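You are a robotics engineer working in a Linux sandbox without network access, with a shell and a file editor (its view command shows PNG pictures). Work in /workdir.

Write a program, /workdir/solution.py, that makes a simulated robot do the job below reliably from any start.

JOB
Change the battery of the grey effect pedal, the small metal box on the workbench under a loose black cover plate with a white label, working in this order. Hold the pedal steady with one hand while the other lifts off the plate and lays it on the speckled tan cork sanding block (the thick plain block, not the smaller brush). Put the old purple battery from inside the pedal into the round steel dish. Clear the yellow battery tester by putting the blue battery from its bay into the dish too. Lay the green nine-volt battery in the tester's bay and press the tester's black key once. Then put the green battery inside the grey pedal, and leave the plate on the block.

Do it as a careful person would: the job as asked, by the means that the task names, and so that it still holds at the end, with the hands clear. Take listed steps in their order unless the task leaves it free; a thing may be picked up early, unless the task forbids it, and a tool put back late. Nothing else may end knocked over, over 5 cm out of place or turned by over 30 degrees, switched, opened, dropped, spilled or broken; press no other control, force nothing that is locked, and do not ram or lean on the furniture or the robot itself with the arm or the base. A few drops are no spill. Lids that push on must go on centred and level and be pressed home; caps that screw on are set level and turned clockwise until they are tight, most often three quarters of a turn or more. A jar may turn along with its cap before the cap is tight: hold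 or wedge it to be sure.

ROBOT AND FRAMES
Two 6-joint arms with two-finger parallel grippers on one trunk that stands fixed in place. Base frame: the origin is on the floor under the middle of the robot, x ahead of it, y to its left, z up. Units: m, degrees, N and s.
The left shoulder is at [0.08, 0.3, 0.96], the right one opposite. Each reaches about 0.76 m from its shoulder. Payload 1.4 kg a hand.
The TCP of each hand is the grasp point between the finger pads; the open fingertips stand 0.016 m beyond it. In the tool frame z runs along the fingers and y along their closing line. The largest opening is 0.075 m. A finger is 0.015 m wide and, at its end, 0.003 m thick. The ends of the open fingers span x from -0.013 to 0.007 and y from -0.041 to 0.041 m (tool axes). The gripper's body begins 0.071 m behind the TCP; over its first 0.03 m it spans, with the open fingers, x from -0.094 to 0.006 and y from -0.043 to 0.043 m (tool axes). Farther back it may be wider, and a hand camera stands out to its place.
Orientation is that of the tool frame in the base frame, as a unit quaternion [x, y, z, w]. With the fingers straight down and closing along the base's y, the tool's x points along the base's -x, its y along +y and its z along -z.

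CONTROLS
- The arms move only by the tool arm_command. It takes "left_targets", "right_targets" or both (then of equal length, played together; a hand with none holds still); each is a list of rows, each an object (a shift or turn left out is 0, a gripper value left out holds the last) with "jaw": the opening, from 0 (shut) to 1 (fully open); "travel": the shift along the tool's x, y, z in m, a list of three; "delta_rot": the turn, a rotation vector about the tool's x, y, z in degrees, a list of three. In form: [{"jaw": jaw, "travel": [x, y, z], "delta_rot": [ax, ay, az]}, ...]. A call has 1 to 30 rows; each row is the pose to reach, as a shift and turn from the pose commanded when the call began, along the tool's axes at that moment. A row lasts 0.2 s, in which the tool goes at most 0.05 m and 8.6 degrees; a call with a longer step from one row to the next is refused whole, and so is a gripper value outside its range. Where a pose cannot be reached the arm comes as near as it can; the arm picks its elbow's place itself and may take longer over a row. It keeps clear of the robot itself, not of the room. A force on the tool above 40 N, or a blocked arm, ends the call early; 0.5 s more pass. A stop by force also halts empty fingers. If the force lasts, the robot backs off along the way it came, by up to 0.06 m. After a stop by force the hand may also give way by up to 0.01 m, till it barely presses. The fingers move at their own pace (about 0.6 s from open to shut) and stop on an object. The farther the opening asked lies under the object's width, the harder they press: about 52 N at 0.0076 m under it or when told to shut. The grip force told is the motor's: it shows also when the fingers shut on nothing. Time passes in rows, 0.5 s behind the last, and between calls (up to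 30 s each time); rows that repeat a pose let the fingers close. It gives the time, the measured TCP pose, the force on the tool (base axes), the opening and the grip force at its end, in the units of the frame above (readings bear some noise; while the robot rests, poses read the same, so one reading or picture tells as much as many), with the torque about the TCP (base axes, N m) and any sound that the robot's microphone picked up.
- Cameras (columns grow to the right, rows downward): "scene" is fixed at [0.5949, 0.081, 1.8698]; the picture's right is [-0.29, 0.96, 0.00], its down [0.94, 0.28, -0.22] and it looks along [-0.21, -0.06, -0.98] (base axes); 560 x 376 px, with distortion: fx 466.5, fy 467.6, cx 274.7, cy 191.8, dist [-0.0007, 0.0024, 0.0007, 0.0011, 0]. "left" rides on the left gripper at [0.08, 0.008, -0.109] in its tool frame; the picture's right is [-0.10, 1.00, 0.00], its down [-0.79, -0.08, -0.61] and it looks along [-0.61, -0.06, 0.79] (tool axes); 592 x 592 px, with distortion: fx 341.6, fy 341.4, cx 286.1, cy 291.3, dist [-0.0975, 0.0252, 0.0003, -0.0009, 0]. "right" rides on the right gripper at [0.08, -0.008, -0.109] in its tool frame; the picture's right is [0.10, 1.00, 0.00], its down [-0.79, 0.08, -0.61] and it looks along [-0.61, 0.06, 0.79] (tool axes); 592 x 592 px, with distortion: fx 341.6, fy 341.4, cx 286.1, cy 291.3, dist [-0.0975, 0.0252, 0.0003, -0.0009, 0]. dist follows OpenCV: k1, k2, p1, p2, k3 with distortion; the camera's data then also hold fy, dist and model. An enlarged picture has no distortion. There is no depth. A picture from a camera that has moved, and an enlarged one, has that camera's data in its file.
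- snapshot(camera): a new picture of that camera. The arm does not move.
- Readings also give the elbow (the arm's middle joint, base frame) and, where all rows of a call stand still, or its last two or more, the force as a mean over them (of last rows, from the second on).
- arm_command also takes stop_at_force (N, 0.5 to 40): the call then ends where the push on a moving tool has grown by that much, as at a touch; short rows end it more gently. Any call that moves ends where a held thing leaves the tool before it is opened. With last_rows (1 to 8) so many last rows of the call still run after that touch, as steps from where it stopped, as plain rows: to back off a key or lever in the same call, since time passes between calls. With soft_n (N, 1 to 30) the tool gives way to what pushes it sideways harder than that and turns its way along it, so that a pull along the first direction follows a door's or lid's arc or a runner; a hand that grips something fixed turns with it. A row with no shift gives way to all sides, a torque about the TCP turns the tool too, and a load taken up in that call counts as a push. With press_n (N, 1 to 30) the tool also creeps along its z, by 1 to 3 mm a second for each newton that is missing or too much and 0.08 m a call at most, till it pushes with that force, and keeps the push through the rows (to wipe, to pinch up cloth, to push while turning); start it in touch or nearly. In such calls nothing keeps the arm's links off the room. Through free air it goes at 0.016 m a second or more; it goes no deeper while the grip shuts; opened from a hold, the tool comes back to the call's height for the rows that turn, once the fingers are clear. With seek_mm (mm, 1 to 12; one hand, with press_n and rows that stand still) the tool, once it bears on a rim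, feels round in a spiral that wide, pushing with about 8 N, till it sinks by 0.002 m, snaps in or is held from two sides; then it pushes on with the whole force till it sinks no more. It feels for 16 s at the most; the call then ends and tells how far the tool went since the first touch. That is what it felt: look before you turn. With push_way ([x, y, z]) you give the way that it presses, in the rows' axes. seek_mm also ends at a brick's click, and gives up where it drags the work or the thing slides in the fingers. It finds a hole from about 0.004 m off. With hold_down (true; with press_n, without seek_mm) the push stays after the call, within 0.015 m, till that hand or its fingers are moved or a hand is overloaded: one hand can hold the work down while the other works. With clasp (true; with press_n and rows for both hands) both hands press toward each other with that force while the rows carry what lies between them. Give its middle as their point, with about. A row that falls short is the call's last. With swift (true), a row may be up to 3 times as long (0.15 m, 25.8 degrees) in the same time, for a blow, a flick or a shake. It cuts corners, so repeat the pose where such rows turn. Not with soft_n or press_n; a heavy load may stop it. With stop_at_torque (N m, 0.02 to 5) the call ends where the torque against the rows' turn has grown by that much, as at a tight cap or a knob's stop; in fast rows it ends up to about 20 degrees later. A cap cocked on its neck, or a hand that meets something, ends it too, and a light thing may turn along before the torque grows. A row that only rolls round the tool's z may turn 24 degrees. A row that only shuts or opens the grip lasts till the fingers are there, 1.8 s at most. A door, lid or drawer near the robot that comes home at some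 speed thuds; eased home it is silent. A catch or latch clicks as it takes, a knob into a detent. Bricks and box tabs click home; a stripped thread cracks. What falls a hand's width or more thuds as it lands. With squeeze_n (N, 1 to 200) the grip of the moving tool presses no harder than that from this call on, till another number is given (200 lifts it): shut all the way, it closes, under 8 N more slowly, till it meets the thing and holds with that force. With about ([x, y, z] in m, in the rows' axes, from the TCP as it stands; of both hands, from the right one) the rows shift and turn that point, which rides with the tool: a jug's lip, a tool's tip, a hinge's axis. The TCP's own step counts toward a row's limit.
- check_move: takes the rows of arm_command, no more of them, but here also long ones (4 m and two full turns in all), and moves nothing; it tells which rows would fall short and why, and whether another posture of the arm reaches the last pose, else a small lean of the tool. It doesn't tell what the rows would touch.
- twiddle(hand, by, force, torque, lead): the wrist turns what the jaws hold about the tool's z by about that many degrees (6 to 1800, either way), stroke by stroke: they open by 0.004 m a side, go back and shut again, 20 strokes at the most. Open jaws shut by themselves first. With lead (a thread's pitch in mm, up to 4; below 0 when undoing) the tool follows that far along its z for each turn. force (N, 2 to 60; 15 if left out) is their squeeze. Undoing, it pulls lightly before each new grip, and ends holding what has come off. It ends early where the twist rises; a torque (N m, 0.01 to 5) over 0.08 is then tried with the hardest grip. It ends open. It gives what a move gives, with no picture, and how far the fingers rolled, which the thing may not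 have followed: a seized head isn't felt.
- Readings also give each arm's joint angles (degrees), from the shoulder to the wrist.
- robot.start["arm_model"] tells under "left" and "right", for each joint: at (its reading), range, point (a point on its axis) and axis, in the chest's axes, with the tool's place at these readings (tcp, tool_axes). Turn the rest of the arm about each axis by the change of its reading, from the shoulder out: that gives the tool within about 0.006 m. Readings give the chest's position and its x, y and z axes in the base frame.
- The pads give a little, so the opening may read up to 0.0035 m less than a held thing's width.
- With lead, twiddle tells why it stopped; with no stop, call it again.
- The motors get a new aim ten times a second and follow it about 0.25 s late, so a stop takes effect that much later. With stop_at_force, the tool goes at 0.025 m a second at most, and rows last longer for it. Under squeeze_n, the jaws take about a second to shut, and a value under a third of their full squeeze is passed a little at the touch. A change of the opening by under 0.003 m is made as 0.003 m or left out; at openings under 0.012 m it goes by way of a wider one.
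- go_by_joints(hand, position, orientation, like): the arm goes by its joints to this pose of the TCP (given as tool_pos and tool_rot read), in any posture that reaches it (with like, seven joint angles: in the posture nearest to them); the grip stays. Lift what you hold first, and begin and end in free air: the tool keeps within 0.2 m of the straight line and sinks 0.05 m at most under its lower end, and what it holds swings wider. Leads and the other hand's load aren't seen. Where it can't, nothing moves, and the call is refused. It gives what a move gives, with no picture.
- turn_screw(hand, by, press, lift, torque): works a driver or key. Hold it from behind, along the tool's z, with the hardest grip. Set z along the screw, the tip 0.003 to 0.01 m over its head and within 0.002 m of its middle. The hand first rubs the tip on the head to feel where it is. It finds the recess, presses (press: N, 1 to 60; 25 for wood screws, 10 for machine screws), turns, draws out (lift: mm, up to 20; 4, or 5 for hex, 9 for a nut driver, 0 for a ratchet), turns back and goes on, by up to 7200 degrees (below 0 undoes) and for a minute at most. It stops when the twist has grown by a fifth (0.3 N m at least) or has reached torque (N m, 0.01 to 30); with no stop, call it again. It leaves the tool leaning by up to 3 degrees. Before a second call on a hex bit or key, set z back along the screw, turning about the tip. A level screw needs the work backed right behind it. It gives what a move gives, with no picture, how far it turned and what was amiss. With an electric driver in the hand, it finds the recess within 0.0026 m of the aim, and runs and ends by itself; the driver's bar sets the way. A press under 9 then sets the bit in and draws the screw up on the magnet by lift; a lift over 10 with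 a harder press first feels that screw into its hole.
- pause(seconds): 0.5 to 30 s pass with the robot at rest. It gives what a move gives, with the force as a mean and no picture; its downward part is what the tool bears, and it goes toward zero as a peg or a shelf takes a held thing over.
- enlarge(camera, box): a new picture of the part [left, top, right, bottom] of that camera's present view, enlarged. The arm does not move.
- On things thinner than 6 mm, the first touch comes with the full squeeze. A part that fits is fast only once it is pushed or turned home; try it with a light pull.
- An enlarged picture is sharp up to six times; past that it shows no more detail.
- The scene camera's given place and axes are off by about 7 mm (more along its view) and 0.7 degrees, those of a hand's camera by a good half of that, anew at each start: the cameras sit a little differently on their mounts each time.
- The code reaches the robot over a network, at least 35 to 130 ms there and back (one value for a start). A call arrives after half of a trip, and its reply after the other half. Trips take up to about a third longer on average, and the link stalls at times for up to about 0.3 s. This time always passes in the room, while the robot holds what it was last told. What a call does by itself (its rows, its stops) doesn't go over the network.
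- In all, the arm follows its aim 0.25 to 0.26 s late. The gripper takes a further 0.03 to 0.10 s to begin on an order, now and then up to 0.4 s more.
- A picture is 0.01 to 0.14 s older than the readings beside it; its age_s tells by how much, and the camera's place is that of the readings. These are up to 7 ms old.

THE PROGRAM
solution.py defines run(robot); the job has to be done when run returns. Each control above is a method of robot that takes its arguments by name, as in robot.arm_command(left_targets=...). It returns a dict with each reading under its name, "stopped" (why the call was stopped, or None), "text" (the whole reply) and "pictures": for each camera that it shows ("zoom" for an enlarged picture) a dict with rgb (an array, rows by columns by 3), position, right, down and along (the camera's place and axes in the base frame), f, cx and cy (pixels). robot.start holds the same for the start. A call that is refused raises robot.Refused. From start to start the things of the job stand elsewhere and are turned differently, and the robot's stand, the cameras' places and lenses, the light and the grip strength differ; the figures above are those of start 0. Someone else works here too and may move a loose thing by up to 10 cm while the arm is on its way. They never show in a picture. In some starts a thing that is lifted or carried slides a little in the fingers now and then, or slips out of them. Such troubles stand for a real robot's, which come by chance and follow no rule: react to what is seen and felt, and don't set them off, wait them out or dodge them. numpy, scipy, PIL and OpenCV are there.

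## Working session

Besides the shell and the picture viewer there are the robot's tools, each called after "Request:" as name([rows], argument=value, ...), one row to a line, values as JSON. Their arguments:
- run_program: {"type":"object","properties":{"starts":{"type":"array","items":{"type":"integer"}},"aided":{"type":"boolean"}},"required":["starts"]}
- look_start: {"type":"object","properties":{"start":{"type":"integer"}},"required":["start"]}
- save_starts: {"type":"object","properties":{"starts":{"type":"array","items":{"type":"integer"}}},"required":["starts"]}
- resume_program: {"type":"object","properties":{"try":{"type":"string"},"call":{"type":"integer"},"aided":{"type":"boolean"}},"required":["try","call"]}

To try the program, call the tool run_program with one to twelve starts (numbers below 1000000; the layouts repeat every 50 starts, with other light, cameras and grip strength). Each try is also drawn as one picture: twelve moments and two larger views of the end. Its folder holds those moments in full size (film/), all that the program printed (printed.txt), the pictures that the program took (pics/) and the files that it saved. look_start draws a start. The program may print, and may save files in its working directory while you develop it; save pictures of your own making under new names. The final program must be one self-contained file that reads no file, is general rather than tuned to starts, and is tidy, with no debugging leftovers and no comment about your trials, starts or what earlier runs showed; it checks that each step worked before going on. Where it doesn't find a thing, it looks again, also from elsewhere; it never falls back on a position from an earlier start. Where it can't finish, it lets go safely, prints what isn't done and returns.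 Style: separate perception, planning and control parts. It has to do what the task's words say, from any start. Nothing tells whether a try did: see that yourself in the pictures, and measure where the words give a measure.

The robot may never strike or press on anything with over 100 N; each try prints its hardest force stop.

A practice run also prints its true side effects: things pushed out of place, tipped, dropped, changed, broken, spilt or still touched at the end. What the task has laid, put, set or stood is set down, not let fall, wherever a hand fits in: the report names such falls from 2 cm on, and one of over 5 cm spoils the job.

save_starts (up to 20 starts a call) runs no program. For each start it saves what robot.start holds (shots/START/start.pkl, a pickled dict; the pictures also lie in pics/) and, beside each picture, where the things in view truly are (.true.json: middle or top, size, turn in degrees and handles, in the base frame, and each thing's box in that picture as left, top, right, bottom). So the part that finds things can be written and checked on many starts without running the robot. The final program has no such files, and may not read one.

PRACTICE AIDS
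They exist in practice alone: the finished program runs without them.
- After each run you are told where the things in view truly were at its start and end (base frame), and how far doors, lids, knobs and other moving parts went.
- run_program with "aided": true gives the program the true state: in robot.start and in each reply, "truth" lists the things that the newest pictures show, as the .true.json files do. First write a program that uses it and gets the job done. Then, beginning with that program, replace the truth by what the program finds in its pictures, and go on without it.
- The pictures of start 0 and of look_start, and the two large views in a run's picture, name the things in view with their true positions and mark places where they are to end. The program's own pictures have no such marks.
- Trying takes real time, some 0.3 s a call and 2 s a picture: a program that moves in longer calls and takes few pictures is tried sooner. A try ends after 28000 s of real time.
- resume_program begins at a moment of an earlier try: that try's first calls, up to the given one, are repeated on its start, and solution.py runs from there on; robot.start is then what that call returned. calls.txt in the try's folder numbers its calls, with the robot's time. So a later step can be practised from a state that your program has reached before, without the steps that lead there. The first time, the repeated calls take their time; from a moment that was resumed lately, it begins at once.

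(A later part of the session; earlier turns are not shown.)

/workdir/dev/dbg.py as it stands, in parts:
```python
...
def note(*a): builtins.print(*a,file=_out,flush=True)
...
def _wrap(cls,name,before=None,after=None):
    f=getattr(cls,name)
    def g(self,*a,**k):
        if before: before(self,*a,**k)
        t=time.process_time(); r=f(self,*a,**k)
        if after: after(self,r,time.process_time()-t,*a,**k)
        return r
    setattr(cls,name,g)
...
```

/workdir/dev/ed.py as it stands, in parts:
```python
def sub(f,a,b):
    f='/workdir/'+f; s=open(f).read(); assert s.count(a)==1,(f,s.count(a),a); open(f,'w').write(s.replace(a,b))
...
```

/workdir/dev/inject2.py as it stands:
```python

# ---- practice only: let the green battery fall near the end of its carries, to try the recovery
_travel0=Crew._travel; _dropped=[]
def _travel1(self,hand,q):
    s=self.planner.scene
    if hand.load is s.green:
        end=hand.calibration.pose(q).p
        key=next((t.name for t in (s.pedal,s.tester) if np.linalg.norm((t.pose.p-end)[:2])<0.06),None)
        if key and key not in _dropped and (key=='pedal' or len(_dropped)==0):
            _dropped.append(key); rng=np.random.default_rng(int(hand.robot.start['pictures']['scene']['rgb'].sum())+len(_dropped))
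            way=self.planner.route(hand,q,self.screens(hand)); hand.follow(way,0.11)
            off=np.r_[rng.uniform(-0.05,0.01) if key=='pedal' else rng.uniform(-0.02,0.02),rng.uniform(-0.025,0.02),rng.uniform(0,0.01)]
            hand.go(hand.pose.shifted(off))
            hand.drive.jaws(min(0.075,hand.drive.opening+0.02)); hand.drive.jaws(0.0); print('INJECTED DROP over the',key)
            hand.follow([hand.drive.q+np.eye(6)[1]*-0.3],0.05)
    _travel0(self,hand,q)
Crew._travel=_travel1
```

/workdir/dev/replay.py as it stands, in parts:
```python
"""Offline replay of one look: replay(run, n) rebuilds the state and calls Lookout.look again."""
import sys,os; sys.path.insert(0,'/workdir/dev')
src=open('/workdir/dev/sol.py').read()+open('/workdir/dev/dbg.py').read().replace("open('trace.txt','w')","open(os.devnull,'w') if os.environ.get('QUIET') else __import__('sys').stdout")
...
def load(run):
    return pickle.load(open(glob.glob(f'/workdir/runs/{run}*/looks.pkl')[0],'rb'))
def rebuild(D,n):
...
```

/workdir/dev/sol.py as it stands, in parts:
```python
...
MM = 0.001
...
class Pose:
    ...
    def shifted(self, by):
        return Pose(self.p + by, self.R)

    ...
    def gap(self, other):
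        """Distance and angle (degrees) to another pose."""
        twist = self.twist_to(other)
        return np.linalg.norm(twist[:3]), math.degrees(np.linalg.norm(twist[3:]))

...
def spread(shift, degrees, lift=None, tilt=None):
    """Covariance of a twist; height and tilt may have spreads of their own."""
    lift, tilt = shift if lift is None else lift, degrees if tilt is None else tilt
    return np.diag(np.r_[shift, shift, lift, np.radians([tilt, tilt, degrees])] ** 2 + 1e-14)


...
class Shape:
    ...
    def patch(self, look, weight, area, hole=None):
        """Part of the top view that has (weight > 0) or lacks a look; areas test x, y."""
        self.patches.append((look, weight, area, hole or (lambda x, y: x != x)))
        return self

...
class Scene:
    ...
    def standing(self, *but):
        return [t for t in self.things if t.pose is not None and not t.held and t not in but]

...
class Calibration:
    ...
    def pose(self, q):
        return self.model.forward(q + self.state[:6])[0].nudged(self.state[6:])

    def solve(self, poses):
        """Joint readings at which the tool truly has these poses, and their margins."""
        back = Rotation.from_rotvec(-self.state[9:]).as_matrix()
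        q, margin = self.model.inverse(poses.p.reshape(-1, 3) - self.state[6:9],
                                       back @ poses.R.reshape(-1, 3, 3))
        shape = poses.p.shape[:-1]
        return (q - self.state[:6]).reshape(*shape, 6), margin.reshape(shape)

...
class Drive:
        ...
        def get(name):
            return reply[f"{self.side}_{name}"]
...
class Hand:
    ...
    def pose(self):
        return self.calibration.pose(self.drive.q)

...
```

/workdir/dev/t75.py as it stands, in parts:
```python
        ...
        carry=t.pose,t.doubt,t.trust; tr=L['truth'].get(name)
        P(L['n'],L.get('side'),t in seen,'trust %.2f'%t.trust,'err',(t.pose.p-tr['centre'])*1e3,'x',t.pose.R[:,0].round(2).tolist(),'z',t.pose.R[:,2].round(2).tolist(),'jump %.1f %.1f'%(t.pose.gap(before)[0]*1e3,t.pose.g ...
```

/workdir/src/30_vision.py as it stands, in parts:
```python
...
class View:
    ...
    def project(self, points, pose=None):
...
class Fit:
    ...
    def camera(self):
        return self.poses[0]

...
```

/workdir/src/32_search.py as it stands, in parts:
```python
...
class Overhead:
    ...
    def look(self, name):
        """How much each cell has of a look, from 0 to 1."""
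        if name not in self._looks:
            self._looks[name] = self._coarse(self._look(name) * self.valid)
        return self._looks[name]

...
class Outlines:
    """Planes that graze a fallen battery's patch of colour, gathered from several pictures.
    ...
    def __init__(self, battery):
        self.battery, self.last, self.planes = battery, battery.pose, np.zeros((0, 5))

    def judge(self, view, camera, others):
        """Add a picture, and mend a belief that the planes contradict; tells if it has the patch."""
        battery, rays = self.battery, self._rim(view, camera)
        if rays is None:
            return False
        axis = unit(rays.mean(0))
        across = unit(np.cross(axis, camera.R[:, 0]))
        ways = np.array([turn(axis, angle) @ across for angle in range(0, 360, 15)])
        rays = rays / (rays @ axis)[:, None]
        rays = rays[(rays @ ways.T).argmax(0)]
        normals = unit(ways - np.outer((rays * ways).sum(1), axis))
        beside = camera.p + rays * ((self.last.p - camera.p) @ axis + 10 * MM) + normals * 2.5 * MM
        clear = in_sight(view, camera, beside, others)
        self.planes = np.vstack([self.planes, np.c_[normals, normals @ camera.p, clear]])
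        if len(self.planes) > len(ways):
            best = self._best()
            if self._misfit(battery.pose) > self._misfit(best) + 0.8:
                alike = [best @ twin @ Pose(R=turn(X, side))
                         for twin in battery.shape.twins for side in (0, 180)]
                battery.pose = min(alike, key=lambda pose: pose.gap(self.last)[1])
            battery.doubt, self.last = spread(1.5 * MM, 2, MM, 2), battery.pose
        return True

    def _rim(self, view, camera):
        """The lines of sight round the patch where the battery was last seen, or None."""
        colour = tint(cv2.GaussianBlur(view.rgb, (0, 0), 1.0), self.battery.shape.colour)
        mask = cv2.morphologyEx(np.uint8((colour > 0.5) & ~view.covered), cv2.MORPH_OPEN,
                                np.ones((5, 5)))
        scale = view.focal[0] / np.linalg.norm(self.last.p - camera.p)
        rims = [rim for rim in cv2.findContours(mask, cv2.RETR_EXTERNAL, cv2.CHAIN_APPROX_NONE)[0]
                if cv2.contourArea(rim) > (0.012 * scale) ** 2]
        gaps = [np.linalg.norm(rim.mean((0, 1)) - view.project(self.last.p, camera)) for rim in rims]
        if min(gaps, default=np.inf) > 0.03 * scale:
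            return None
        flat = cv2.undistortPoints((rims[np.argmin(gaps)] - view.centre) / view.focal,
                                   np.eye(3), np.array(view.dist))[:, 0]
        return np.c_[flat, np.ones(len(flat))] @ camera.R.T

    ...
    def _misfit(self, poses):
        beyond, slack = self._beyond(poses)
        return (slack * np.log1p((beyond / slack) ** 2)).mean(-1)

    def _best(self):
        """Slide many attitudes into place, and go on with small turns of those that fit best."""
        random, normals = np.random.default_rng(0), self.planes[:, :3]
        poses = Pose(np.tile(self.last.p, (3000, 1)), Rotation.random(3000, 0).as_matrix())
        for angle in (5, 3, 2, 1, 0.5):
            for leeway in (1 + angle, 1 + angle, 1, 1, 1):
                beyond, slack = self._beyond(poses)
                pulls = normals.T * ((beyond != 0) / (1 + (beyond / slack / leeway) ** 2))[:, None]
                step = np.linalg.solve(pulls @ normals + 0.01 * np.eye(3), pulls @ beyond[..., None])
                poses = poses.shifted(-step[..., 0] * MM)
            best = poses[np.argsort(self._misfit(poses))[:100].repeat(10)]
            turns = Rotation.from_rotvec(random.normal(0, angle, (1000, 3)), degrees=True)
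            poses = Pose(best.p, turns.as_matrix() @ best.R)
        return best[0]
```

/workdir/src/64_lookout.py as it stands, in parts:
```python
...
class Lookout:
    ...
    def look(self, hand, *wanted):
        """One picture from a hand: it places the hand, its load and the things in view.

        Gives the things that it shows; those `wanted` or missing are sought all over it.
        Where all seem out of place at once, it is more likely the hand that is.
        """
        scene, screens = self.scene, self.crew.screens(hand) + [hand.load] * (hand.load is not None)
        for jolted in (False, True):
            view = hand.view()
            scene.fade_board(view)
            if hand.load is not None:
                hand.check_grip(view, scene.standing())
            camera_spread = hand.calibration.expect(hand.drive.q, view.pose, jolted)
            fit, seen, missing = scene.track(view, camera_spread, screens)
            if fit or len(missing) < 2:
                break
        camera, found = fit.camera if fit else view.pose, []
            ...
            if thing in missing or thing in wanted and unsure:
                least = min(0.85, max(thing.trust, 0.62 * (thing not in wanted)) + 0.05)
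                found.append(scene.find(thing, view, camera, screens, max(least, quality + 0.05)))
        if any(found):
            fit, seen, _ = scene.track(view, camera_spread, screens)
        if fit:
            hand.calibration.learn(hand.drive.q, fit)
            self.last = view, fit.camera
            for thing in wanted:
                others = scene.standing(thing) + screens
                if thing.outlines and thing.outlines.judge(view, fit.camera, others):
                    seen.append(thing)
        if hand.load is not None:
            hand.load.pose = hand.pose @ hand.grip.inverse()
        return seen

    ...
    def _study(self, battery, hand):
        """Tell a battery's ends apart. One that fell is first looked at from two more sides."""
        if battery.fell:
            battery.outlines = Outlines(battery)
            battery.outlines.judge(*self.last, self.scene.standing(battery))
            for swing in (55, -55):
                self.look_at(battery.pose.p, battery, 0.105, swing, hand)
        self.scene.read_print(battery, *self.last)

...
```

```bash
cd /workdir && cat > /tmp/e.py <<'E'
import sys; sys.path.insert(0,'/workdir/dev')
from ed import *
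f='src/32_search.py'
sub(f,'''        self.battery, self.last, self.planes = battery, battery.pose, np.zeros((0, 5))

    def judge(self, view, camera, others):
        """Add a picture, and mend a belief that the planes contradict; tells if it has the patch."""
        battery, rays = self.battery, self._rim(view, camera)
''','''        self.battery, self.planes = battery, np.zeros((0, 5))

    def judge(self, view, camera, before, others):
        """Add a picture's planes, and mend a belief that they contradict.

        Tells whether the picture has a patch near `before`, the pose believed until it was taken.
        """
        battery, rays = self.battery, self._rim(view, camera, before.p)
''')
sub(f,'((self.last.p - camera.p) @ axis','((before.p - camera.p) @ axis')
sub(f,'best = self._best()','best = self._best(before.p)')
sub(f,'pose.gap(self.last)[1]','pose.gap(before)[1]')
sub(f,'battery.doubt, self.last = spread(1.5 * MM, 2, MM, 2), battery.pose','battery.doubt = spread(1.5 * MM, 2, MM, 2)')
sub(f,'''    def _rim(self, view, camera):
        """The lines of sight round the patch where the battery was last seen, or None."""''','''    def _rim(self, view, camera, point):
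        """The lines of sight round the patch that is near a point, or None."""''')
sub(f,'np.linalg.norm(self.last.p - camera.p)','np.linalg.norm(point - camera.p)')
sub(f,'view.project(self.last.p, camera)','view.project(point, camera)')
sub(f,'> 0.03 * scale','> 0.04 * scale')
sub(f,'def _best(self):','def _best(self, point):')
sub(f,'np.tile(self.last.p,','np.tile(point,')
sub(f,'''                step = np.linalg.solve(pulls @ normals + 0.01 * np.eye(3), pulls @ beyond[..., None])
                poses = poses.shifted(-step[..., 0] * MM)
''','''                stiffness = pulls @ normals + 0.01 * np.eye(3)
                step = np.linalg.solve(stiffness, pulls @ beyond[..., None])[..., 0]
                poses = poses.shifted(-step * MM)
''')
f='src/64_lookout.py'
sub(f,'''            for thing in wanted:
                others = scene.standing(thing) + screens
                if thing.outlines and thing.outlines.judge(view, fit.camera, others):
                    seen.append(thing)
''','''            for thing, before in fallen:
                if thing.outlines.judge(view, fit.camera, before, scene.standing(thing) + screens):
                    seen.append(thing)
''')
sub(f,'''        for jolted in (False, True):
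''','''        fallen = [(thing, thing.pose) for thing in wanted if thing.outlines]
        for jolted in (False, True):
''')
sub(f,'judge(*self.last, self.scene.standing(battery))','judge(*self.last, battery.pose, self.scene.standing(battery))')
E
python3 /tmp/e.py; cat >> dev/dbg.py <<'E'
def _prej(o,*a): o.was=o.battery.pose
_wrap(Outlines,'judge',_prej,lambda o,r,t,*a:note('   outlines',r,len(o.planes)//24,'%.1fs'%t,r and 'misfit %.2f -> %.2f'%(o._misfit(o.was),o._misfit(o.battery.pose)),'OVERRULED'*(o.was is not o.battery.pose),'tilt %.0f'%math.degrees(math.acos(min(1,abs(o.battery.pose.R[2,2]))))))
E
dev/build.sh dev/dbg.py dev/inject2.py; awk 'length>100{print FILENAME":"FNR}' src/*; cat > dev/t79.py <<'E'
"""Chained replay of looks with outlines."""
import sys,os; sys.path.insert(0,'/workdir/dev')
from replay import *
P=builtins.print
D=load(sys.argv[1]); a,b=int(sys.argv[2]),int(sys.argv[3]); name='green battery'; carry=None; os.chdir('/tmp/rp'); planes=None
for L in D['looks']:
    if a<=L.get('n',-1)<=b and L['kind']=='look':
        job,L,by=rebuild(D,L['n']); t=by[name]; t.fell=True
        if carry: t.pose,t.doubt,t.trust=carry; t.outlines=Outlines(t); t.outlines.planes=planes
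        seen=job.lookout.look(getattr(job.crew,L['side']),t)
        if not carry: t.outlines=Outlines(t); t.outlines.judge(*job.lookout.last,t.pose,job.scene.standing(t))
        carry=t.pose,t.doubt,t.trust; planes=t.outlines.planes; tr=L['truth'].get(name)
        P('>>',L['n'],t in seen,'err',(t.pose.p-tr['centre']-(job.scene.pedal.pose.p-L['truth']['pedal']['centre']))*1e3,tr['tilt'])
E
for a in "036_start137 213 226" "036_start127 206 213" "036_start128 204 212"; do OMP_NUM_THREADS=1 timeout 200 python3 dev/t79.py $a | grep -v "^  look"; done
```

```text
   outlines True 1 0.0s misfit 1.64 -> 1.64  tilt 0
>> 213 True err [ 22.5  -3.  -18.5] 50
   outlines True 2 0.2s misfit 1.77 -> 0.01 OVERRULED tilt 52
>> 215 True err [-8.8  5.2  5.8] 50
   outlines True 3 0.2s misfit 5.73 -> 0.21 OVERRULED tilt 47
>> 219 True err [-1.5  0.2 -1. ] 50
   outlines True 4 0.3s misfit 0.50 -> 0.50  tilt 48
>> 223 True err [ 0.6 -0.5 -1.1] 50
   outlines True 5 0.4s misfit 1.39 -> 1.39  tilt 49
>> 226 True err [-0.4 -0.8 -1.7] 50
   outlines True 1 0.0s misfit 0.61 -> 0.61  tilt 88
>> 206 True err [ 9.   5.2 -8.8] 90
   outlines True 2 0.2s misfit 10.08 -> 0.11 OVERRULED tilt 88
>> 209 True err [ 0.6 -0.1  0.1] 90
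   outlines True 3 0.2s misfit 0.21 -> 0.21  tilt 88
>> 211 True err [ 0.5 -0.3  0.1] 90
   outlines False 3 0.0s False  tilt 88
>> 213 False err [ 0.4 -0.7  0.1] 90
   outlines True 1 0.0s misfit 1.87 -> 1.87  tilt 0
>> 204 True err [ -3.3  15.9 -20.5] 89
   outlines True 2 0.2s misfit 0.83 -> 0.83  tilt 90
>> 206 True err [ -3.8   1.7 -16. ] 89
   outlines True 3 0.2s misfit 1.46 -> 0.43 OVERRULED tilt 86
>> 210 True err [-0.7  1.9  0.8] 89
   outlines True 4 0.2s misfit 0.47 -> 0.47  tilt 86
>> 212 True err [-2.8  2.6 -0.3] 89
```

Request:
run_program(starts=[127,128,132,137,150,151,152,153,154,155,156,157], aided=true)

```text
start 127: the program ran to its end; ended at 517 s after 260 calls; force stops 0; side effects: none; picture: runs/037_start127/film.png
truly, at the start (base frame, m): grey effect pedal middle [0.47, -0.02, 0.904], turned 0.0 degrees; pedal base plate middle [0.445, -0.014, 0.929], turned 0.0 degrees; sanding block middle [0.399, 0.159, 0.895], turned -40.0 degrees; old nine-volt battery middle [0.498, -0.021, 0.904], turned -90.0 degrees; steel parts dish middle [0.55, 0.15, 0.901], turned -90.0 degrees; blue nine-volt battery middle [0.502, -0.175, 0.902], turned -90.0 degrees; green nine-volt battery middle [0.383, -0.111, 0.888], turned 154.0 degrees; tester bay top [0.502, -0.173, 0.894], turned -90.0 degrees; battery test key middle [0.502, -0.235, 0.909], slid to -0.0 (shut 0.0, open 0.002); battery tester middle [0.52, -0.2, 0.893], turned -90.0 degrees; desoldering wick middle [0.691, 0.164, 0.884], turned -20.0 degrees; top bench drawer middle [0.535, -0.62, 0.76], slid to 0.0 (shut 0.0, open 0.36); red plectrum middle [0.664, 0.095, 0.881], turned -60.0 degrees; spare guitar neck middle [0.678, -0.459, 0.89], turned -90.0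 degrees; blue plectrum middle [0.66, 0.059, 0.881], turned 10.0 degrees
truly, at the end (base frame, m): grey effect pedal middle [0.47, -0.02, 0.904], turned -1.0 degrees; pedal base plate middle [0.402, 0.161, 0.911], turned -40.0 degrees; old nine-volt battery middle [0.571, 0.167, 0.902], turned -60.0 degrees; steel parts dish middle [0.55, 0.15, 0.901], turned -90.0 degrees; blue nine-volt battery middle [0.535, 0.136, 0.902], turned -60.0 degrees; green nine-volt battery middle [0.499, -0.017, 0.904], turned 89.0 degrees; tester bay top [0.504, -0.174, 0.894], turned -90.0 degrees; battery test key middle [0.503, -0.235, 0.909], slid to -0.0 (shut 0.0, open 0.002); battery tester middle [0.521, -0.2, 0.893], turned -90.0 degrees; grey pedal jack middle [0.446, -0.058, 0.902], turned to 0.0 degrees (shut 0.0, open 8.0); volume pot middle [0.675, 0.32, 0.903], turned -90.0 degrees; pot holding block middle [0.675, 0.305, 0.895], turned -90.0 degrees; red hookup wire middle [0.675, 0.288, 0.908], turned -90.0 degrees
truly, parts that move: battery test key slides from 0 (shut) to 2 (open) mm: -0 at the start, -0 to 2 on the way, -0 at the end; top bench drawer slides from 0 (shut) to 360 (open) mm: 0 at the start, 0 to 0 on the way, 0 at the end; grey pedal jack turns from 0 (shut) to 8 (open) degrees: 0 at the start, 0 to 0 on the way, 0 at the end
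Trying again: the green battery slipped out of the right hand.
INJECTED DROP over the tester
Trying again: the green battery slipped out of the right hand.
INJECTED DROP over the pedal
Trying again: the green battery slipped out of the right hand.
Trying again: the right hand has no clean grip on the green battery.
The battery is changed.
real time 883

start 128: the program ran to its end; ended at 414 s after 220 calls; force stops 0; side effects: none; picture: runs/037_start128/film.png
truly, at the start (base frame, m): grey effect pedal middle [0.47, -0.02, 0.904], turned 0.0 degrees; pedal base plate middle [0.445, -0.014, 0.929], turned 0.0 degrees; sanding block middle [0.366, 0.211, 0.895], turned 96.0 degrees; old nine-volt battery middle [0.498, -0.021, 0.904], turned -90.0 degrees; steel parts dish middle [0.523, 0.142, 0.901], turned -23.0 degrees; blue nine-volt battery middle [0.502, -0.175, 0.902], turned -90.0 degrees; green nine-volt battery middle [0.386, -0.188, 0.888], turned -89.0 degrees; tester bay top [0.502, -0.173, 0.894], turned -90.0 degrees; battery test key middle [0.502, -0.235, 0.909], slid to -0.0 (shut 0.0, open 0.002); battery tester middle [0.52, -0.2, 0.893], turned -90.0 degrees; top bench drawer middle [0.535, -0.62, 0.76], slid to 0.0 (shut 0.0, open 0.36); spare guitar neck middle [0.678, -0.459, 0.89], turned -90.0 degrees; case latch wing middle [0.605, 0.656, 0.912], turned to 0.0 degrees (shut 0.0, open 180.0); scorched soldering board middle [0.715, 0.315, 0.883], turned -90.0 degrees; desoldering wick middle [0.691, 0.164, 0.884], turned -20.0 degrees
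truly, at the end (base frame, m): grey effect pedal middle [0.47, -0.021, 0.904], turned 0.0 degrees; pedal base plate middle [0.365, 0.211, 0.911], turned -84.0 degrees; sanding block middle [0.366, 0.211, 0.895], turned 96.0 degrees; old nine-volt battery middle [0.507, 0.125, 0.902], turned -149.0 degrees; steel parts dish middle [0.523, 0.142, 0.901], turned -23.0 degrees; blue nine-volt battery middle [0.541, 0.162, 0.902], turned -60.0 degrees; green nine-volt battery middle [0.501, -0.017, 0.904], turned 89.0 degrees; tester bay top [0.505, -0.171, 0.894], turned -91.0 degrees; battery test key middle [0.503, -0.233, 0.909], slid to -0.0 (shut 0.0, open 0.002); battery tester middle [0.522, -0.198, 0.893], turned -91.0 degrees; grey pedal jack middle [0.446, -0.059, 0.902], turned to 0.0 degrees (shut 0.0, open 8.0); volume pot middle [0.675, 0.32, 0.903], turned -90.0 degrees; pot holding block middle [0.675, 0.305, 0.895], turned -90.0 degrees; red hookup wire middle [0.675, 0.288, 0.908], turned -90.0 degrees
truly, parts that move: battery test key slides from 0 (shut) to 2 (open) mm: -0 at the start, -0 to 2 on the way, -0 at the end; top bench drawer slides from 0 (shut) to 360 (open) mm: 0 at the start, 0 to 0 on the way, 0 at the end; case latch wing turns from 0 (shut) to 180 (open) degrees: 0 at the start, 0 to 0 on the way, 0 at the end; grey pedal jack turns from 0 (shut) to 8 (open) degrees: 0 at the start, 0 to 0 on the way, 0 at the end
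INJECTED DROP over the tester
Trying again: the green battery slipped out of the right hand.
INJECTED DROP over the pedal
Trying again: the green battery slipped out of the right hand.
The battery is changed.
real time 744

start 132: the program ran to its end; ended at 590 s after 322 calls; force stops 0; side effects: grey pedal was pushed out of place; picture: runs/037_start132/film.png
truly, at the start (base frame, m): grey effect pedal middle [0.52, -0.02, 0.904], turned 0.0 degrees; pedal base plate middle [0.495, -0.014, 0.929], turned 0.0 degrees; sanding block middle [0.447, 0.178, 0.895], turned 26.0 degrees; old nine-volt battery middle [0.548, -0.021, 0.904], turned -90.0 degrees; steel parts dish middle [0.6, 0.15, 0.901], turned -90.0 degrees; blue nine-volt battery middle [0.552, -0.175, 0.902], turned -90.0 degrees; green nine-volt battery middle [0.416, -0.055, 0.888], turned 52.0 degrees; tester bay top [0.552, -0.173, 0.894], turned -90.0 degrees; battery test key middle [0.552, -0.235, 0.909], slid to -0.0 (shut 0.0, open 0.002); battery tester middle [0.57, -0.2, 0.893], turned -90.0 degrees; grey pedal jack middle [0.496, -0.059, 0.902], turned to 0.0 degrees (shut 0.0, open 8.0); pot holding block middle [0.725, 0.305, 0.895], turned -90.0 degrees; volume pot middle [0.725, 0.32, 0.903], turned -90.0 degrees; desoldering wick middle [0.741, 0.164, 0.884], turned -20.0 degrees; top bench drawer middle [0.585, -0.62, 0.76], slid to 0.0 (shut 0.0, open 0.36)
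truly, at the end (base frame, m): grey effect pedal middle [0.543, 0.061, 0.904], turned -15.0 degrees; pedal base plate middle [0.451, 0.176, 0.911], turned 25.0 degrees; sanding block middle [0.447, 0.178, 0.895], turned 26.0 degrees; old nine-volt battery middle [0.608, 0.133, 0.902], turned 0.0 degrees; steel parts dish middle [0.604, 0.16, 0.901], turned -91.0 degrees; blue nine-volt battery middle [0.603, 0.186, 0.902], turned 1.0 degrees; green nine-volt battery middle [0.573, 0.053, 0.904], turned 96.0 degrees; tester bay top [0.558, -0.174, 0.894], turned -89.0 degrees; battery test key middle [0.558, -0.236, 0.909], slid to -0.0 (shut 0.0, open 0.002); battery tester middle [0.576, -0.2, 0.893], turned -89.0 degrees; grey pedal jack middle [0.51, 0.03, 0.902], turned to 0.0 degrees (shut 0.0, open 8.0)
truly, parts that move: battery test key slides from 0 (shut) to 2 (open) mm: -0 at the start, -0 to 2 on the way, -0 at the end; grey pedal jack turns from 0 (shut) to 8 (open) degrees: 0 at the start, 0 to 0 on the way, 0 at the end; top bench drawer slides from 0 (shut) to 360 (open) mm: 0 at the start, 0 to 0 on the way, 0 at the end
INJECTED DROP over the tester
Trying again: the green battery slipped out of the right hand.
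Trying again: the green battery slipped out of the right hand.
INJECTED DROP over the pedal
Trying again: the green battery slipped out of the right hand.
The battery is changed.
real time 936

start 137: the program ran to its end; ended at 540 s after 262 calls; force stops 0; side effects: none; picture: runs/037_start137/film.png
truly, at the start (base frame, m): grey effect pedal middle [0.52, 0.03, 0.904], turned 0.0 degrees; pedal base plate middle [0.495, 0.036, 0.929], turned 0.0 degrees; sanding block middle [0.435, 0.199, 0.895], turned -169.0 degrees; old nine-volt battery middle [0.548, 0.029, 0.904], turned -90.0 degrees; steel parts dish middle [0.6, 0.2, 0.901], turned -90.0 degrees; blue nine-volt battery middle [0.552, -0.125, 0.902], turned -90.0 degrees; green nine-volt battery middle [0.469, -0.079, 0.888], turned -149.0 degrees; tester bay top [0.552, -0.123, 0.894], turned -90.0 degrees; battery test key middle [0.552, -0.185, 0.909], slid to -0.0 (shut 0.0, open 0.002); battery tester middle [0.57, -0.15, 0.893], turned -90.0 degrees; top bench drawer middle [0.585, -0.57, 0.76], slid to 0.0 (shut 0.0, open 0.36); pot holding block middle [0.725, 0.355, 0.895], turned -90.0 degrees; red hookup wire middle [0.725, 0.338, 0.908], turned -90.0 degrees; desoldering wick middle [0.741, 0.214, 0.884], turned -20.0 degrees; volume pot middle [0.725, 0.37, 0.903], turned -90.0 degrees; red plectrum middle [0.714, 0.145, 0.881], turned -60.0 degrees
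truly, at the end (base frame, m): grey effect pedal middle [0.521, 0.029, 0.904], turned 0.0 degrees; pedal base plate middle [0.438, 0.199, 0.911], turned 11.0 degrees; sanding block middle [0.435, 0.199, 0.895], turned -169.0 degrees; old nine-volt battery middle [0.586, 0.181, 0.902], turned -30.0 degrees; steel parts dish middle [0.6, 0.2, 0.901], turned -90.0 degrees; blue nine-volt battery middle [0.623, 0.218, 0.902], turned -30.0 degrees; green nine-volt battery middle [0.556, 0.03, 0.904], turned -91.0 degrees; tester bay top [0.56, -0.124, 0.894], turned -91.0 degrees; battery test key middle [0.558, -0.185, 0.909], slid to -0.0 (shut 0.0, open 0.002); battery tester middle [0.577, -0.151, 0.893], turned -91.0 degrees; grey pedal jack middle [0.497, -0.009, 0.902], turned to 0.0 degrees (shut 0.0, open 8.0)
truly, parts that move: battery test key slides from 0 (shut) to 2 (open) mm: -0 at the start, -0 to 2 on the way, -0 at the end; top bench drawer slides from 0 (shut) to 360 (open) mm: 0 at the start, 0 to 0 on the way, 0 at the end; grey pedal jack turns from 0 (shut) to 8 (open) degrees: 0 at the start, 0 to 0 on the way, 0 at the end
INJECTED DROP over the tester
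Trying again: the green battery slipped out of the right hand.
INJECTED DROP over the pedal
Trying again: the green battery slipped out of the right hand.
The battery is changed.
real time 927

start 150: the program ran to its end; ended at 696 s after 326 calls; force stops 0; side effects: none; picture: runs/037_start150/film.png
truly, at the start (base frame, m): grey effect pedal middle [0.52, 0.03, 0.904], turned 0.0 degrees; pedal base plate middle [0.495, 0.036, 0.929], turned 0.0 degrees; sanding block middle [0.441, 0.136, 0.895], turned -158.0 degrees; old nine-volt battery middle [0.548, 0.029, 0.904], turned -90.0 degrees; steel parts dish middle [0.6, 0.2, 0.901], turned -90.0 degrees; blue nine-volt battery middle [0.552, -0.125, 0.902], turned -90.0 degrees; green nine-volt battery middle [0.449, -0.07, 0.888], turned 104.0 degrees; tester bay top [0.552, -0.123, 0.894], turned -90.0 degrees; battery test key middle [0.552, -0.185, 0.909], slid to -0.0 (shut 0.0, open 0.002); battery tester middle [0.57, -0.15, 0.893], turned -90.0 degrees; top bench drawer middle [0.585, -0.57, 0.76], slid to 0.0 (shut 0.0, open 0.36); pot holding block middle [0.725, 0.355, 0.895], turned -90.0 degrees; red hookup wire middle [0.725, 0.338, 0.908], turned -90.0 degrees; volume pot middle [0.725, 0.37, 0.903], turned -90.0 degrees; desoldering wick middle [0.741, 0.214, 0.884], turned -20.0 degrees; red plectrum middle [0.714, 0.145, 0.881], turned -60.0 degrees
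truly, at the end (base frame, m): grey effect pedal middle [0.467, -0.045, 0.904], turned -30.0 degrees; pedal base plate middle [0.445, 0.136, 0.911], turned 23.0 degrees; sanding block middle [0.441, 0.136, 0.895], turned -158.0 degrees; old nine-volt battery middle [0.584, 0.183, 0.902], turned -31.0 degrees; steel parts dish middle [0.6, 0.2, 0.901], turned -90.0 degrees; blue nine-volt battery middle [0.622, 0.218, 0.902], turned -31.0 degrees; green nine-volt battery middle [0.479, -0.063, 0.904], turned 60.0 degrees; tester bay top [0.554, -0.122, 0.894], turned -89.0 degrees; battery test key middle [0.555, -0.183, 0.909], slid to -0.0 (shut 0.0, open 0.002); grey pedal jack middle [0.427, -0.067, 0.902], turned to 0.0 degrees (shut 0.0, open 8.0); battery tester middle [0.573, -0.148, 0.893], turned -89.0 degrees
truly, parts that move: battery test key slides from 0 (shut) to 2 (open) mm: -0 at the start, -0 to 2 on the way, -0 at the end; top bench drawer slides from 0 (shut) to 360 (open) mm: 0 at the start, 0 to 0 on the way, 0 at the end; grey pedal jack turns from 0 (shut) to 8 (open) degrees: 0 at the start, 0 to 0 on the way, 0 at the end
Trying again: the green battery is not where it was.
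INJECTED DROP over the tester
Trying again: the green battery slipped out of the right hand.
INJECTED DROP over the pedal
Trying again: the green battery slipped out of the right hand.
Trying again: the left hand has no clean grip on the green battery.
Trying again: the pedal is not where it was.
Stopping: the pedal cannot be found.
Not done: put the green battery into the pedal; check the result.
real time 1103

start 151: the program ran to its end; ended at 352 s after 178 calls; force stops 0; side effects: none; picture: runs/037_start151/film.png
truly, at the start (base frame, m): grey effect pedal middle [0.52, 0.03, 0.904], turned 0.0 degrees; pedal base plate middle [0.495, 0.036, 0.929], turned 0.0 degrees; sanding block middle [0.443, 0.144, 0.895], turned -88.0 degrees; old nine-volt battery middle [0.548, 0.029, 0.904], turned -90.0 degrees; steel parts dish middle [0.599, 0.186, 0.901], turned 175.0 degrees; blue nine-volt battery middle [0.552, -0.125, 0.902], turned -90.0 degrees; green nine-volt battery middle [0.444, -0.04, 0.888], turned 23.0 degrees; tester bay top [0.552, -0.123, 0.894], turned -90.0 degrees; battery test key middle [0.552, -0.185, 0.909], slid to -0.0 (shut 0.0, open 0.002); battery tester middle [0.57, -0.15, 0.893], turned -90.0 degrees; top bench drawer middle [0.585, -0.57, 0.76], slid to 0.0 (shut 0.0, open 0.36); pot holding block middle [0.725, 0.355, 0.895], turned -90.0 degrees; volume pot middle [0.725, 0.37, 0.903], turned -90.0 degrees; desoldering wick middle [0.741, 0.214, 0.884], turned -20.0 degrees; red plectrum middle [0.714, 0.145, 0.881], turned -60.0 degrees; blue plectrum middle [0.71, 0.109, 0.881], turned 10.0 degrees
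truly, at the end (base frame, m): grey effect pedal middle [0.521, 0.029, 0.904], turned 0.0 degrees; pedal base plate middle [0.447, 0.141, 0.911], turned -88.0 degrees; old nine-volt battery middle [0.588, 0.165, 0.902], turned -29.0 degrees; steel parts dish middle [0.599, 0.186, 0.901], turned 175.0 degrees; blue nine-volt battery middle [0.622, 0.204, 0.902], turned -30.0 degrees; green nine-volt battery middle [0.683, -0.138, 0.893], turned -58.0 degrees; tester bay top [0.554, -0.124, 0.894], turned -90.0 degrees; battery test key middle [0.553, -0.185, 0.909], slid to -0.0 (shut 0.0, open 0.002); battery tester middle [0.571, -0.15, 0.893], turned -90.0 degrees; grey pedal jack middle [0.497, -0.009, 0.902], turned to 0.0 degrees (shut 0.0, open 8.0)
truly, parts that move: battery test key slides from 0 (shut) to 2 (open) mm: -0 at the start, -0 to -0 on the way, -0 at the end; top bench drawer slides from 0 (shut) to 360 (open) mm: 0 at the start, 0 to 0 on the way, 0 at the end; grey pedal jack turns from 0 (shut) to 8 (open) degrees: 0 at the start, 0 to 0 on the way, 0 at the end
INJECTED DROP over the tester
Trying again: the green battery slipped out of the right hand.
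Stopping: no hand can take the green battery to the tester.
Not done: test the green battery; put the green battery into the pedal; check the result.
real time 664

start 152: the program ran to its end; ended at 390 s after 220 calls; force stops 0; side effects: none; picture: runs/037_start152/film.png
truly, at the start (base frame, m): grey effect pedal middle [0.47, -0.02, 0.904], turned 0.0 degrees; pedal base plate middle [0.445, -0.014, 0.929], turned 0.0 degrees; sanding block middle [0.416, 0.176, 0.895], turned 104.0 degrees; old nine-volt battery middle [0.498, -0.021, 0.904], turned -90.0 degrees; steel parts dish middle [0.55, 0.15, 0.901], turned -90.0 degrees; blue nine-volt battery middle [0.502, -0.175, 0.902], turned -90.0 degrees; green nine-volt battery middle [0.415, -0.108, 0.888], turned -141.0 degrees; tester bay top [0.502, -0.173, 0.894], turned -90.0 degrees; battery test key middle [0.502, -0.235, 0.909], slid to -0.0 (shut 0.0, open 0.002); battery tester middle [0.52, -0.2, 0.893], turned -90.0 degrees; grey pedal jack middle [0.446, -0.059, 0.902], turned to 0.0 degrees (shut 0.0, open 8.0); pot holding block middle [0.675, 0.305, 0.895], turned -90.0 degrees; volume pot middle [0.675, 0.32, 0.903], turned -90.0 degrees; red hookup wire middle [0.675, 0.288, 0.908], turned -90.0 degrees; desoldering wick middle [0.691, 0.164, 0.884], turned -20.0 degrees; scorched soldering board middle [0.715, 0.315, 0.883], turned -90.0 degrees
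truly, at the end (base frame, m): grey effect pedal middle [0.472, -0.02, 0.904], turned 0.0 degrees; pedal base plate middle [0.416, 0.178, 0.911], turned -77.0 degrees; sanding block middle [0.416, 0.176, 0.895], turned 104.0 degrees; old nine-volt battery middle [0.571, 0.166, 0.902], turned -60.0 degrees; steel parts dish middle [0.55, 0.15, 0.901], turned -90.0 degrees; blue nine-volt battery middle [0.535, 0.135, 0.902], turned -60.0 degrees; green nine-volt battery middle [0.504, -0.018, 0.904], turned -90.0 degrees; tester bay top [0.502, -0.171, 0.894], turned -90.0 degrees; battery test key middle [0.501, -0.233, 0.909], slid to -0.0 (shut 0.0, open 0.002); battery tester middle [0.519, -0.198, 0.893], turned -90.0 degrees; grey pedal jack middle [0.447, -0.058, 0.902], turned to 0.0 degrees (shut 0.0, open 8.0); volume pot middle [0.675, 0.32, 0.903], turned -90.0 degrees; pot holding block middle [0.675, 0.305, 0.895], turned -90.0 degrees; red hookup wire middle [0.675, 0.288, 0.908], turned -90.0 degrees
truly, parts that move: battery test key slides from 0 (shut) to 2 (open) mm: -0 at the start, -0 to 2 on the way, -0 at the end; grey pedal jack turns from 0 (shut) to 8 (open) degrees: 0 at the start, 0 to 0 on the way, 0 at the end; top bench drawer slides from 0 (shut) to 360 (open) mm: 0 at the start, 0 to 0 on the way, 0 at the end
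INJECTED DROP over the tester
Trying again: the green battery slipped out of the right hand.
INJECTED DROP over the pedal
Trying again: the green battery slipped out of the right hand.
The battery is changed.
real time 724

start 153: the program ran to its end; ended at 394 s after 185 calls; force stops 0; side effects: none; picture: runs/037_start153/film.png
truly, at the start (base frame, m): grey effect pedal middle [0.52, 0.03, 0.904], turned 0.0 degrees; pedal base plate middle [0.495, 0.036, 0.929], turned 0.0 degrees; sanding block middle [0.474, 0.165, 0.895], turned -94.0 degrees; old nine-volt battery middle [0.548, 0.029, 0.904], turned -90.0 degrees; steel parts dish middle [0.6, 0.2, 0.901], turned -90.0 degrees; blue nine-volt battery middle [0.552, -0.125, 0.902], turned -90.0 degrees; green nine-volt battery middle [0.423, -0.05, 0.888], turned -5.0 degrees; tester bay top [0.552, -0.123, 0.894], turned -90.0 degrees; battery test key middle [0.552, -0.185, 0.909], slid to -0.0 (shut 0.0, open 0.002); battery tester middle [0.57, -0.15, 0.893], turned -90.0 degrees; top bench drawer middle [0.585, -0.57, 0.76], slid to 0.0 (shut 0.0, open 0.36); pot holding block middle [0.725, 0.355, 0.895], turned -90.0 degrees; red hookup wire middle [0.725, 0.338, 0.908], turned -90.0 degrees; desoldering wick middle [0.741, 0.214, 0.884], turned -20.0 degrees; volume pot middle [0.725, 0.37, 0.903], turned -90.0 degrees; red plectrum middle [0.714, 0.145, 0.881], turned -60.0 degrees
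truly, at the end (base frame, m): grey effect pedal middle [0.52, 0.029, 0.904], turned 0.0 degrees; pedal base plate middle [0.474, 0.164, 0.911], turned -93.0 degrees; sanding block middle [0.474, 0.165, 0.895], turned -94.0 degrees; old nine-volt battery middle [0.605, 0.173, 0.902], turned 0.0 degrees; steel parts dish middle [0.6, 0.2, 0.901], turned -90.0 degrees; blue nine-volt battery middle [0.607, 0.224, 0.902], turned 0.0 degrees; green nine-volt battery middle [0.478, -0.109, 0.904], turned -54.0 degrees; tester bay top [0.557, -0.125, 0.894], turned -91.0 degrees; battery test key middle [0.555, -0.186, 0.909], slid to -0.0 (shut 0.0, open 0.002); battery tester middle [0.574, -0.152, 0.893], turned -91.0 degrees; grey pedal jack middle [0.496, -0.009, 0.902], turned to 0.0 degrees (shut 0.0, open 8.0)
truly, parts that move: battery test key slides from 0 (shut) to 2 (open) mm: -0 at the start, -0 to -0 on the way, -0 at the end; top bench drawer slides from 0 (shut) to 360 (open) mm: 0 at the start, 0 to 0 on the way, 0 at the end; grey pedal jack turns from 0 (shut) to 8 (open) degrees: 0 at the start, 0 to 0 on the way, 0 at the end
INJECTED DROP over the tester
Trying again: the green battery slipped out of the right hand.
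Stopping: no hand can take the green battery to the tester.
Not done: test the green battery; put the green battery into the pedal; check the result.
real time 753

start 154: the program ran to its end; ended at 507 s after 293 calls; force stops 0; side effects: none; picture: runs/037_start154/film.png
truly, at the start (base frame, m): grey effect pedal middle [0.52, -0.07, 0.904], turned 0.0 degrees; pedal base plate middle [0.495, -0.064, 0.929], turned 0.0 degrees; sanding block middle [0.44, 0.068, 0.895], turned -122.0 degrees; old nine-volt battery middle [0.548, -0.071, 0.904], turned -90.0 degrees; steel parts dish middle [0.591, 0.1, 0.901], turned -83.0 degrees; blue nine-volt battery middle [0.552, -0.225, 0.902], turned -90.0 degrees; green nine-volt battery middle [0.485, -0.183, 0.888], turned 0.0 degrees; tester bay top [0.552, -0.223, 0.894], turned -90.0 degrees; battery test key middle [0.552, -0.285, 0.909], slid to -0.0 (shut 0.0, open 0.002); grey pedal jack middle [0.496, -0.109, 0.902], turned to 0.0 degrees (shut 0.0, open 8.0); battery tester middle [0.57, -0.25, 0.893], turned -90.0 degrees; volume pot middle [0.725, 0.27, 0.903], turned -90.0 degrees; pot holding block middle [0.725, 0.255, 0.895], turned -90.0 degrees; red hookup wire middle [0.725, 0.238, 0.908], turned -90.0 degrees
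truly, at the end (base frame, m): grey effect pedal middle [0.52, -0.07, 0.904], turned 0.0 degrees; pedal base plate middle [0.447, 0.064, 0.911], turned -31.0 degrees; sanding block middle [0.44, 0.068, 0.895], turned -122.0 degrees; old nine-volt battery middle [0.58, 0.087, 0.902], turned -149.0 degrees; steel parts dish middle [0.591, 0.1, 0.901], turned -82.0 degrees; blue nine-volt battery middle [0.574, 0.118, 0.902], turned -149.0 degrees; green nine-volt battery middle [0.553, -0.07, 0.904], turned -92.0 degrees; tester bay top [0.553, -0.224, 0.894], turned -89.0 degrees; battery test key middle [0.554, -0.285, 0.909], slid to -0.0 (shut 0.0, open 0.002); grey pedal jack middle [0.496, -0.109, 0.902], turned to 0.0 degrees (shut 0.0, open 8.0); battery tester middle [0.571, -0.25, 0.893], turned -89.0 degrees
truly, parts that move: battery test key slides from 0 (shut) to 2 (open) mm: -0 at the start, -0 to 2 on the way, -0 at the end; grey pedal jack turns from 0 (shut) to 8 (open) degrees: 0 at the start, 0 to 0 on the way, 0 at the end
Trying again: the purple battery slipped out of the right hand.
INJECTED DROP over the tester
Trying again: the green battery slipped out of the right hand.
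INJECTED DROP over the pedal
Trying again: the green battery slipped out of the right hand.
The battery is changed.
real time 880

start 155: the program ran to its end; ended at 412 s after 234 calls; force stops 0; side effects: none; picture: runs/037_start155/film.png
truly, at the start (base frame, m): grey effect pedal middle [0.47, -0.07, 0.904], turned 0.0 degrees; pedal base plate middle [0.445, -0.064, 0.929], turned 0.0 degrees; sanding block middle [0.399, 0.032, 0.895], turned 161.0 degrees; old nine-volt battery middle [0.498, -0.071, 0.904], turned -90.0 degrees; steel parts dish middle [0.55, 0.1, 0.901], turned -90.0 degrees; blue nine-volt battery middle [0.502, -0.225, 0.902], turned -90.0 degrees; green nine-volt battery middle [0.403, -0.219, 0.888], turned 6.0 degrees; tester bay top [0.502, -0.223, 0.894], turned -90.0 degrees; battery test key middle [0.502, -0.285, 0.909], slid to -0.0 (shut 0.0, open 0.002); battery tester middle [0.52, -0.25, 0.893], turned -90.0 degrees; grey pedal jack middle [0.446, -0.109, 0.902], turned to 0.0 degrees (shut 0.0, open 8.0); volume pot middle [0.675, 0.27, 0.903], turned -90.0 degrees; pot holding block middle [0.675, 0.255, 0.895], turned -90.0 degrees; red hookup wire middle [0.675, 0.238, 0.908], turned -90.0 degrees; desoldering wick middle [0.691, 0.114, 0.884], turned -20.0 degrees; scorched soldering board middle [0.715, 0.265, 0.883], turned -90.0 degrees
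truly, at the end (base frame, m): grey effect pedal middle [0.471, -0.07, 0.904], turned 0.0 degrees; pedal base plate middle [0.405, 0.029, 0.911], turned -20.0 degrees; sanding block middle [0.399, 0.032, 0.895], turned 161.0 degrees; old nine-volt battery middle [0.532, 0.083, 0.902], turned -151.0 degrees; steel parts dish middle [0.55, 0.1, 0.901], turned -90.0 degrees; blue nine-volt battery middle [0.57, 0.119, 0.902], turned -61.0 degrees; green nine-volt battery middle [0.505, -0.07, 0.904], turned -90.0 degrees; tester bay top [0.504, -0.221, 0.894], turned -90.0 degrees; battery test key middle [0.503, -0.283, 0.909], slid to -0.0 (shut 0.0, open 0.002); battery tester middle [0.521, -0.248, 0.893], turned -90.0 degrees; grey pedal jack middle [0.447, -0.109, 0.902], turned to 0.0 degrees (shut 0.0, open 8.0); volume pot middle [0.675, 0.27, 0.903], turned -90.0 degrees
truly, parts that move: battery test key slides from 0 (shut) to 2 (open) mm: -0 at the start, -0 to 2 on the way, -0 at the end; grey pedal jack turns from 0 (shut) to 8 (open) degrees: 0 at the start, 0 to 0 on the way, 0 at the end
INJECTED DROP over the tester
Trying again: the green battery slipped out of the right hand.
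INJECTED DROP over the pedal
Trying again: the green battery slipped out of the right hand.
The battery is changed.
real time 695

start 156: the program ran to its end; ended at 597 s after 299 calls; force stops 0; side effects: none; picture: runs/037_start156/film.png
truly, at the start (base frame, m): grey effect pedal middle [0.52, 0.03, 0.904], turned 0.0 degrees; pedal base plate middle [0.495, 0.036, 0.929], turned 0.0 degrees; sanding block middle [0.433, 0.164, 0.895], turned 70.0 degrees; old nine-volt battery middle [0.548, 0.029, 0.904], turned -90.0 degrees; steel parts dish middle [0.6, 0.2, 0.901], turned -90.0 degrees; blue nine-volt battery middle [0.552, -0.125, 0.902], turned -90.0 degrees; green nine-volt battery middle [0.465, -0.08, 0.888], turned -35.0 degrees; tester bay top [0.552, -0.123, 0.894], turned -90.0 degrees; battery test key middle [0.552, -0.185, 0.909], slid to -0.0 (shut 0.0, open 0.002); battery tester middle [0.57, -0.15, 0.893], turned -90.0 degrees; top bench drawer middle [0.585, -0.57, 0.76], slid to 0.0 (shut 0.0, open 0.36); pot holding block middle [0.725, 0.355, 0.895], turned -90.0 degrees; red hookup wire middle [0.725, 0.338, 0.908], turned -90.0 degrees; volume pot middle [0.725, 0.37, 0.903], turned -90.0 degrees; desoldering wick middle [0.741, 0.214, 0.884], turned -20.0 degrees; red plectrum middle [0.714, 0.145, 0.881], turned -60.0 degrees
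truly, at the end (base frame, m): grey effect pedal middle [0.52, 0.028, 0.904], turned 0.0 degrees; pedal base plate middle [0.437, 0.165, 0.911], turned 71.0 degrees; sanding block middle [0.433, 0.164, 0.895], turned 70.0 degrees; old nine-volt battery middle [0.588, 0.18, 0.902], turned -30.0 degrees; steel parts dish middle [0.6, 0.2, 0.901], turned -90.0 degrees; blue nine-volt battery middle [0.619, 0.218, 0.902], turned -31.0 degrees; green nine-volt battery middle [0.554, 0.031, 0.904], turned -90.0 degrees; tester bay top [0.555, -0.125, 0.894], turned -88.0 degrees; battery test key middle [0.556, -0.187, 0.909], slid to -0.0 (shut 0.0, open 0.002); battery tester middle [0.573, -0.151, 0.893], turned -88.0 degrees; grey pedal jack middle [0.496, -0.01, 0.902], turned to 0.0 degrees (shut 0.0, open 8.0)
truly, parts that move: battery test key slides from 0 (shut) to 2 (open) mm: -0 at the start, -0 to 2 on the way, -0 at the end; top bench drawer slides from 0 (shut) to 360 (open) mm: 0 at the start, 0 to 0 on the way, 0 at the end; grey pedal jack turns from 0 (shut) to 8 (open) degrees: 0 at the start, 0 to 0 on the way, 0 at the end
Trying again: the green battery is not where it was.
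INJECTED DROP over the tester
Trying again: the green battery slipped out of the right hand.
INJECTED DROP over the pedal
Trying again: the green battery slipped out of the right hand.
The battery is changed.
real time 981

start 157: the program ran to its end; ended at 665 s after 309 calls; force stops 0; side effects: none; picture: runs/037_start157/film.png
truly, at the start (base frame, m): grey effect pedal middle [0.47, -0.02, 0.904], turned 0.0 degrees; pedal base plate middle [0.445, -0.014, 0.929], turned 0.0 degrees; sanding block middle [0.398, 0.261, 0.895], turned 146.0 degrees; old nine-volt battery middle [0.498, -0.021, 0.904], turned -90.0 degrees; steel parts dish middle [0.55, 0.15, 0.901], turned -90.0 degrees; blue nine-volt battery middle [0.502, -0.175, 0.902], turned -90.0 degrees; green nine-volt battery middle [0.425, -0.187, 0.888], turned -85.0 degrees; tester bay top [0.502, -0.173, 0.894], turned -90.0 degrees; battery test key middle [0.502, -0.235, 0.909], slid to -0.0 (shut 0.0, open 0.002); battery tester middle [0.52, -0.2, 0.893], turned -90.0 degrees; desoldering wick middle [0.691, 0.164, 0.884], turned -20.0 degrees; red plectrum middle [0.664, 0.095, 0.881], turned -60.0 degrees; blue plectrum middle [0.66, 0.059, 0.881], turned 10.0 degrees; top bench drawer middle [0.535, -0.62, 0.76], slid to 0.0 (shut 0.0, open 0.36); spare guitar neck middle [0.678, -0.459, 0.89], turned -90.0 degrees
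truly, at the end (base frame, m): grey effect pedal middle [0.47, -0.02, 0.904], turned 0.0 degrees; pedal base plate middle [0.4, 0.26, 0.911], turned -33.0 degrees; old nine-volt battery middle [0.553, 0.174, 0.902], turned 0.0 degrees; steel parts dish middle [0.55, 0.15, 0.901], turned -90.0 degrees; blue nine-volt battery middle [0.554, 0.127, 0.902], turned -27.0 degrees; green nine-volt battery middle [0.501, -0.02, 0.904], turned 90.0 degrees; tester bay top [0.501, -0.175, 0.894], turned -89.0 degrees; battery test key middle [0.502, -0.236, 0.909], slid to -0.0 (shut 0.0, open 0.002); battery tester middle [0.519, -0.201, 0.893], turned -89.0 degrees; grey pedal jack middle [0.446, -0.058, 0.902], turned to 0.0 degrees (shut 0.0, open 8.0); pot holding block middle [0.675, 0.305, 0.895], turned -90.0 degrees
truly, parts that move: battery test key slides from 0 (shut) to 2 (open) mm: -0 at the start, -0 to 2 on the way, -0 at the end; top bench drawer slides from 0 (shut) to 360 (open) mm: 0 at the start, 0 to 0 on the way, 0 at the end; grey pedal jack turns from 0 (shut) to 8 (open) degrees: 0 at the start, 0 to 0 on the way, 0 at the end
Trying again: the green battery is not where it was.
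INJECTED DROP over the tester
Trying again: the green battery slipped out of the right hand.
INJECTED DROP over the pedal
Trying again: the green battery slipped out of the right hand.
Trying again: the right hand has no clean grip on the green battery.
The battery is changed.
real time 1058
```

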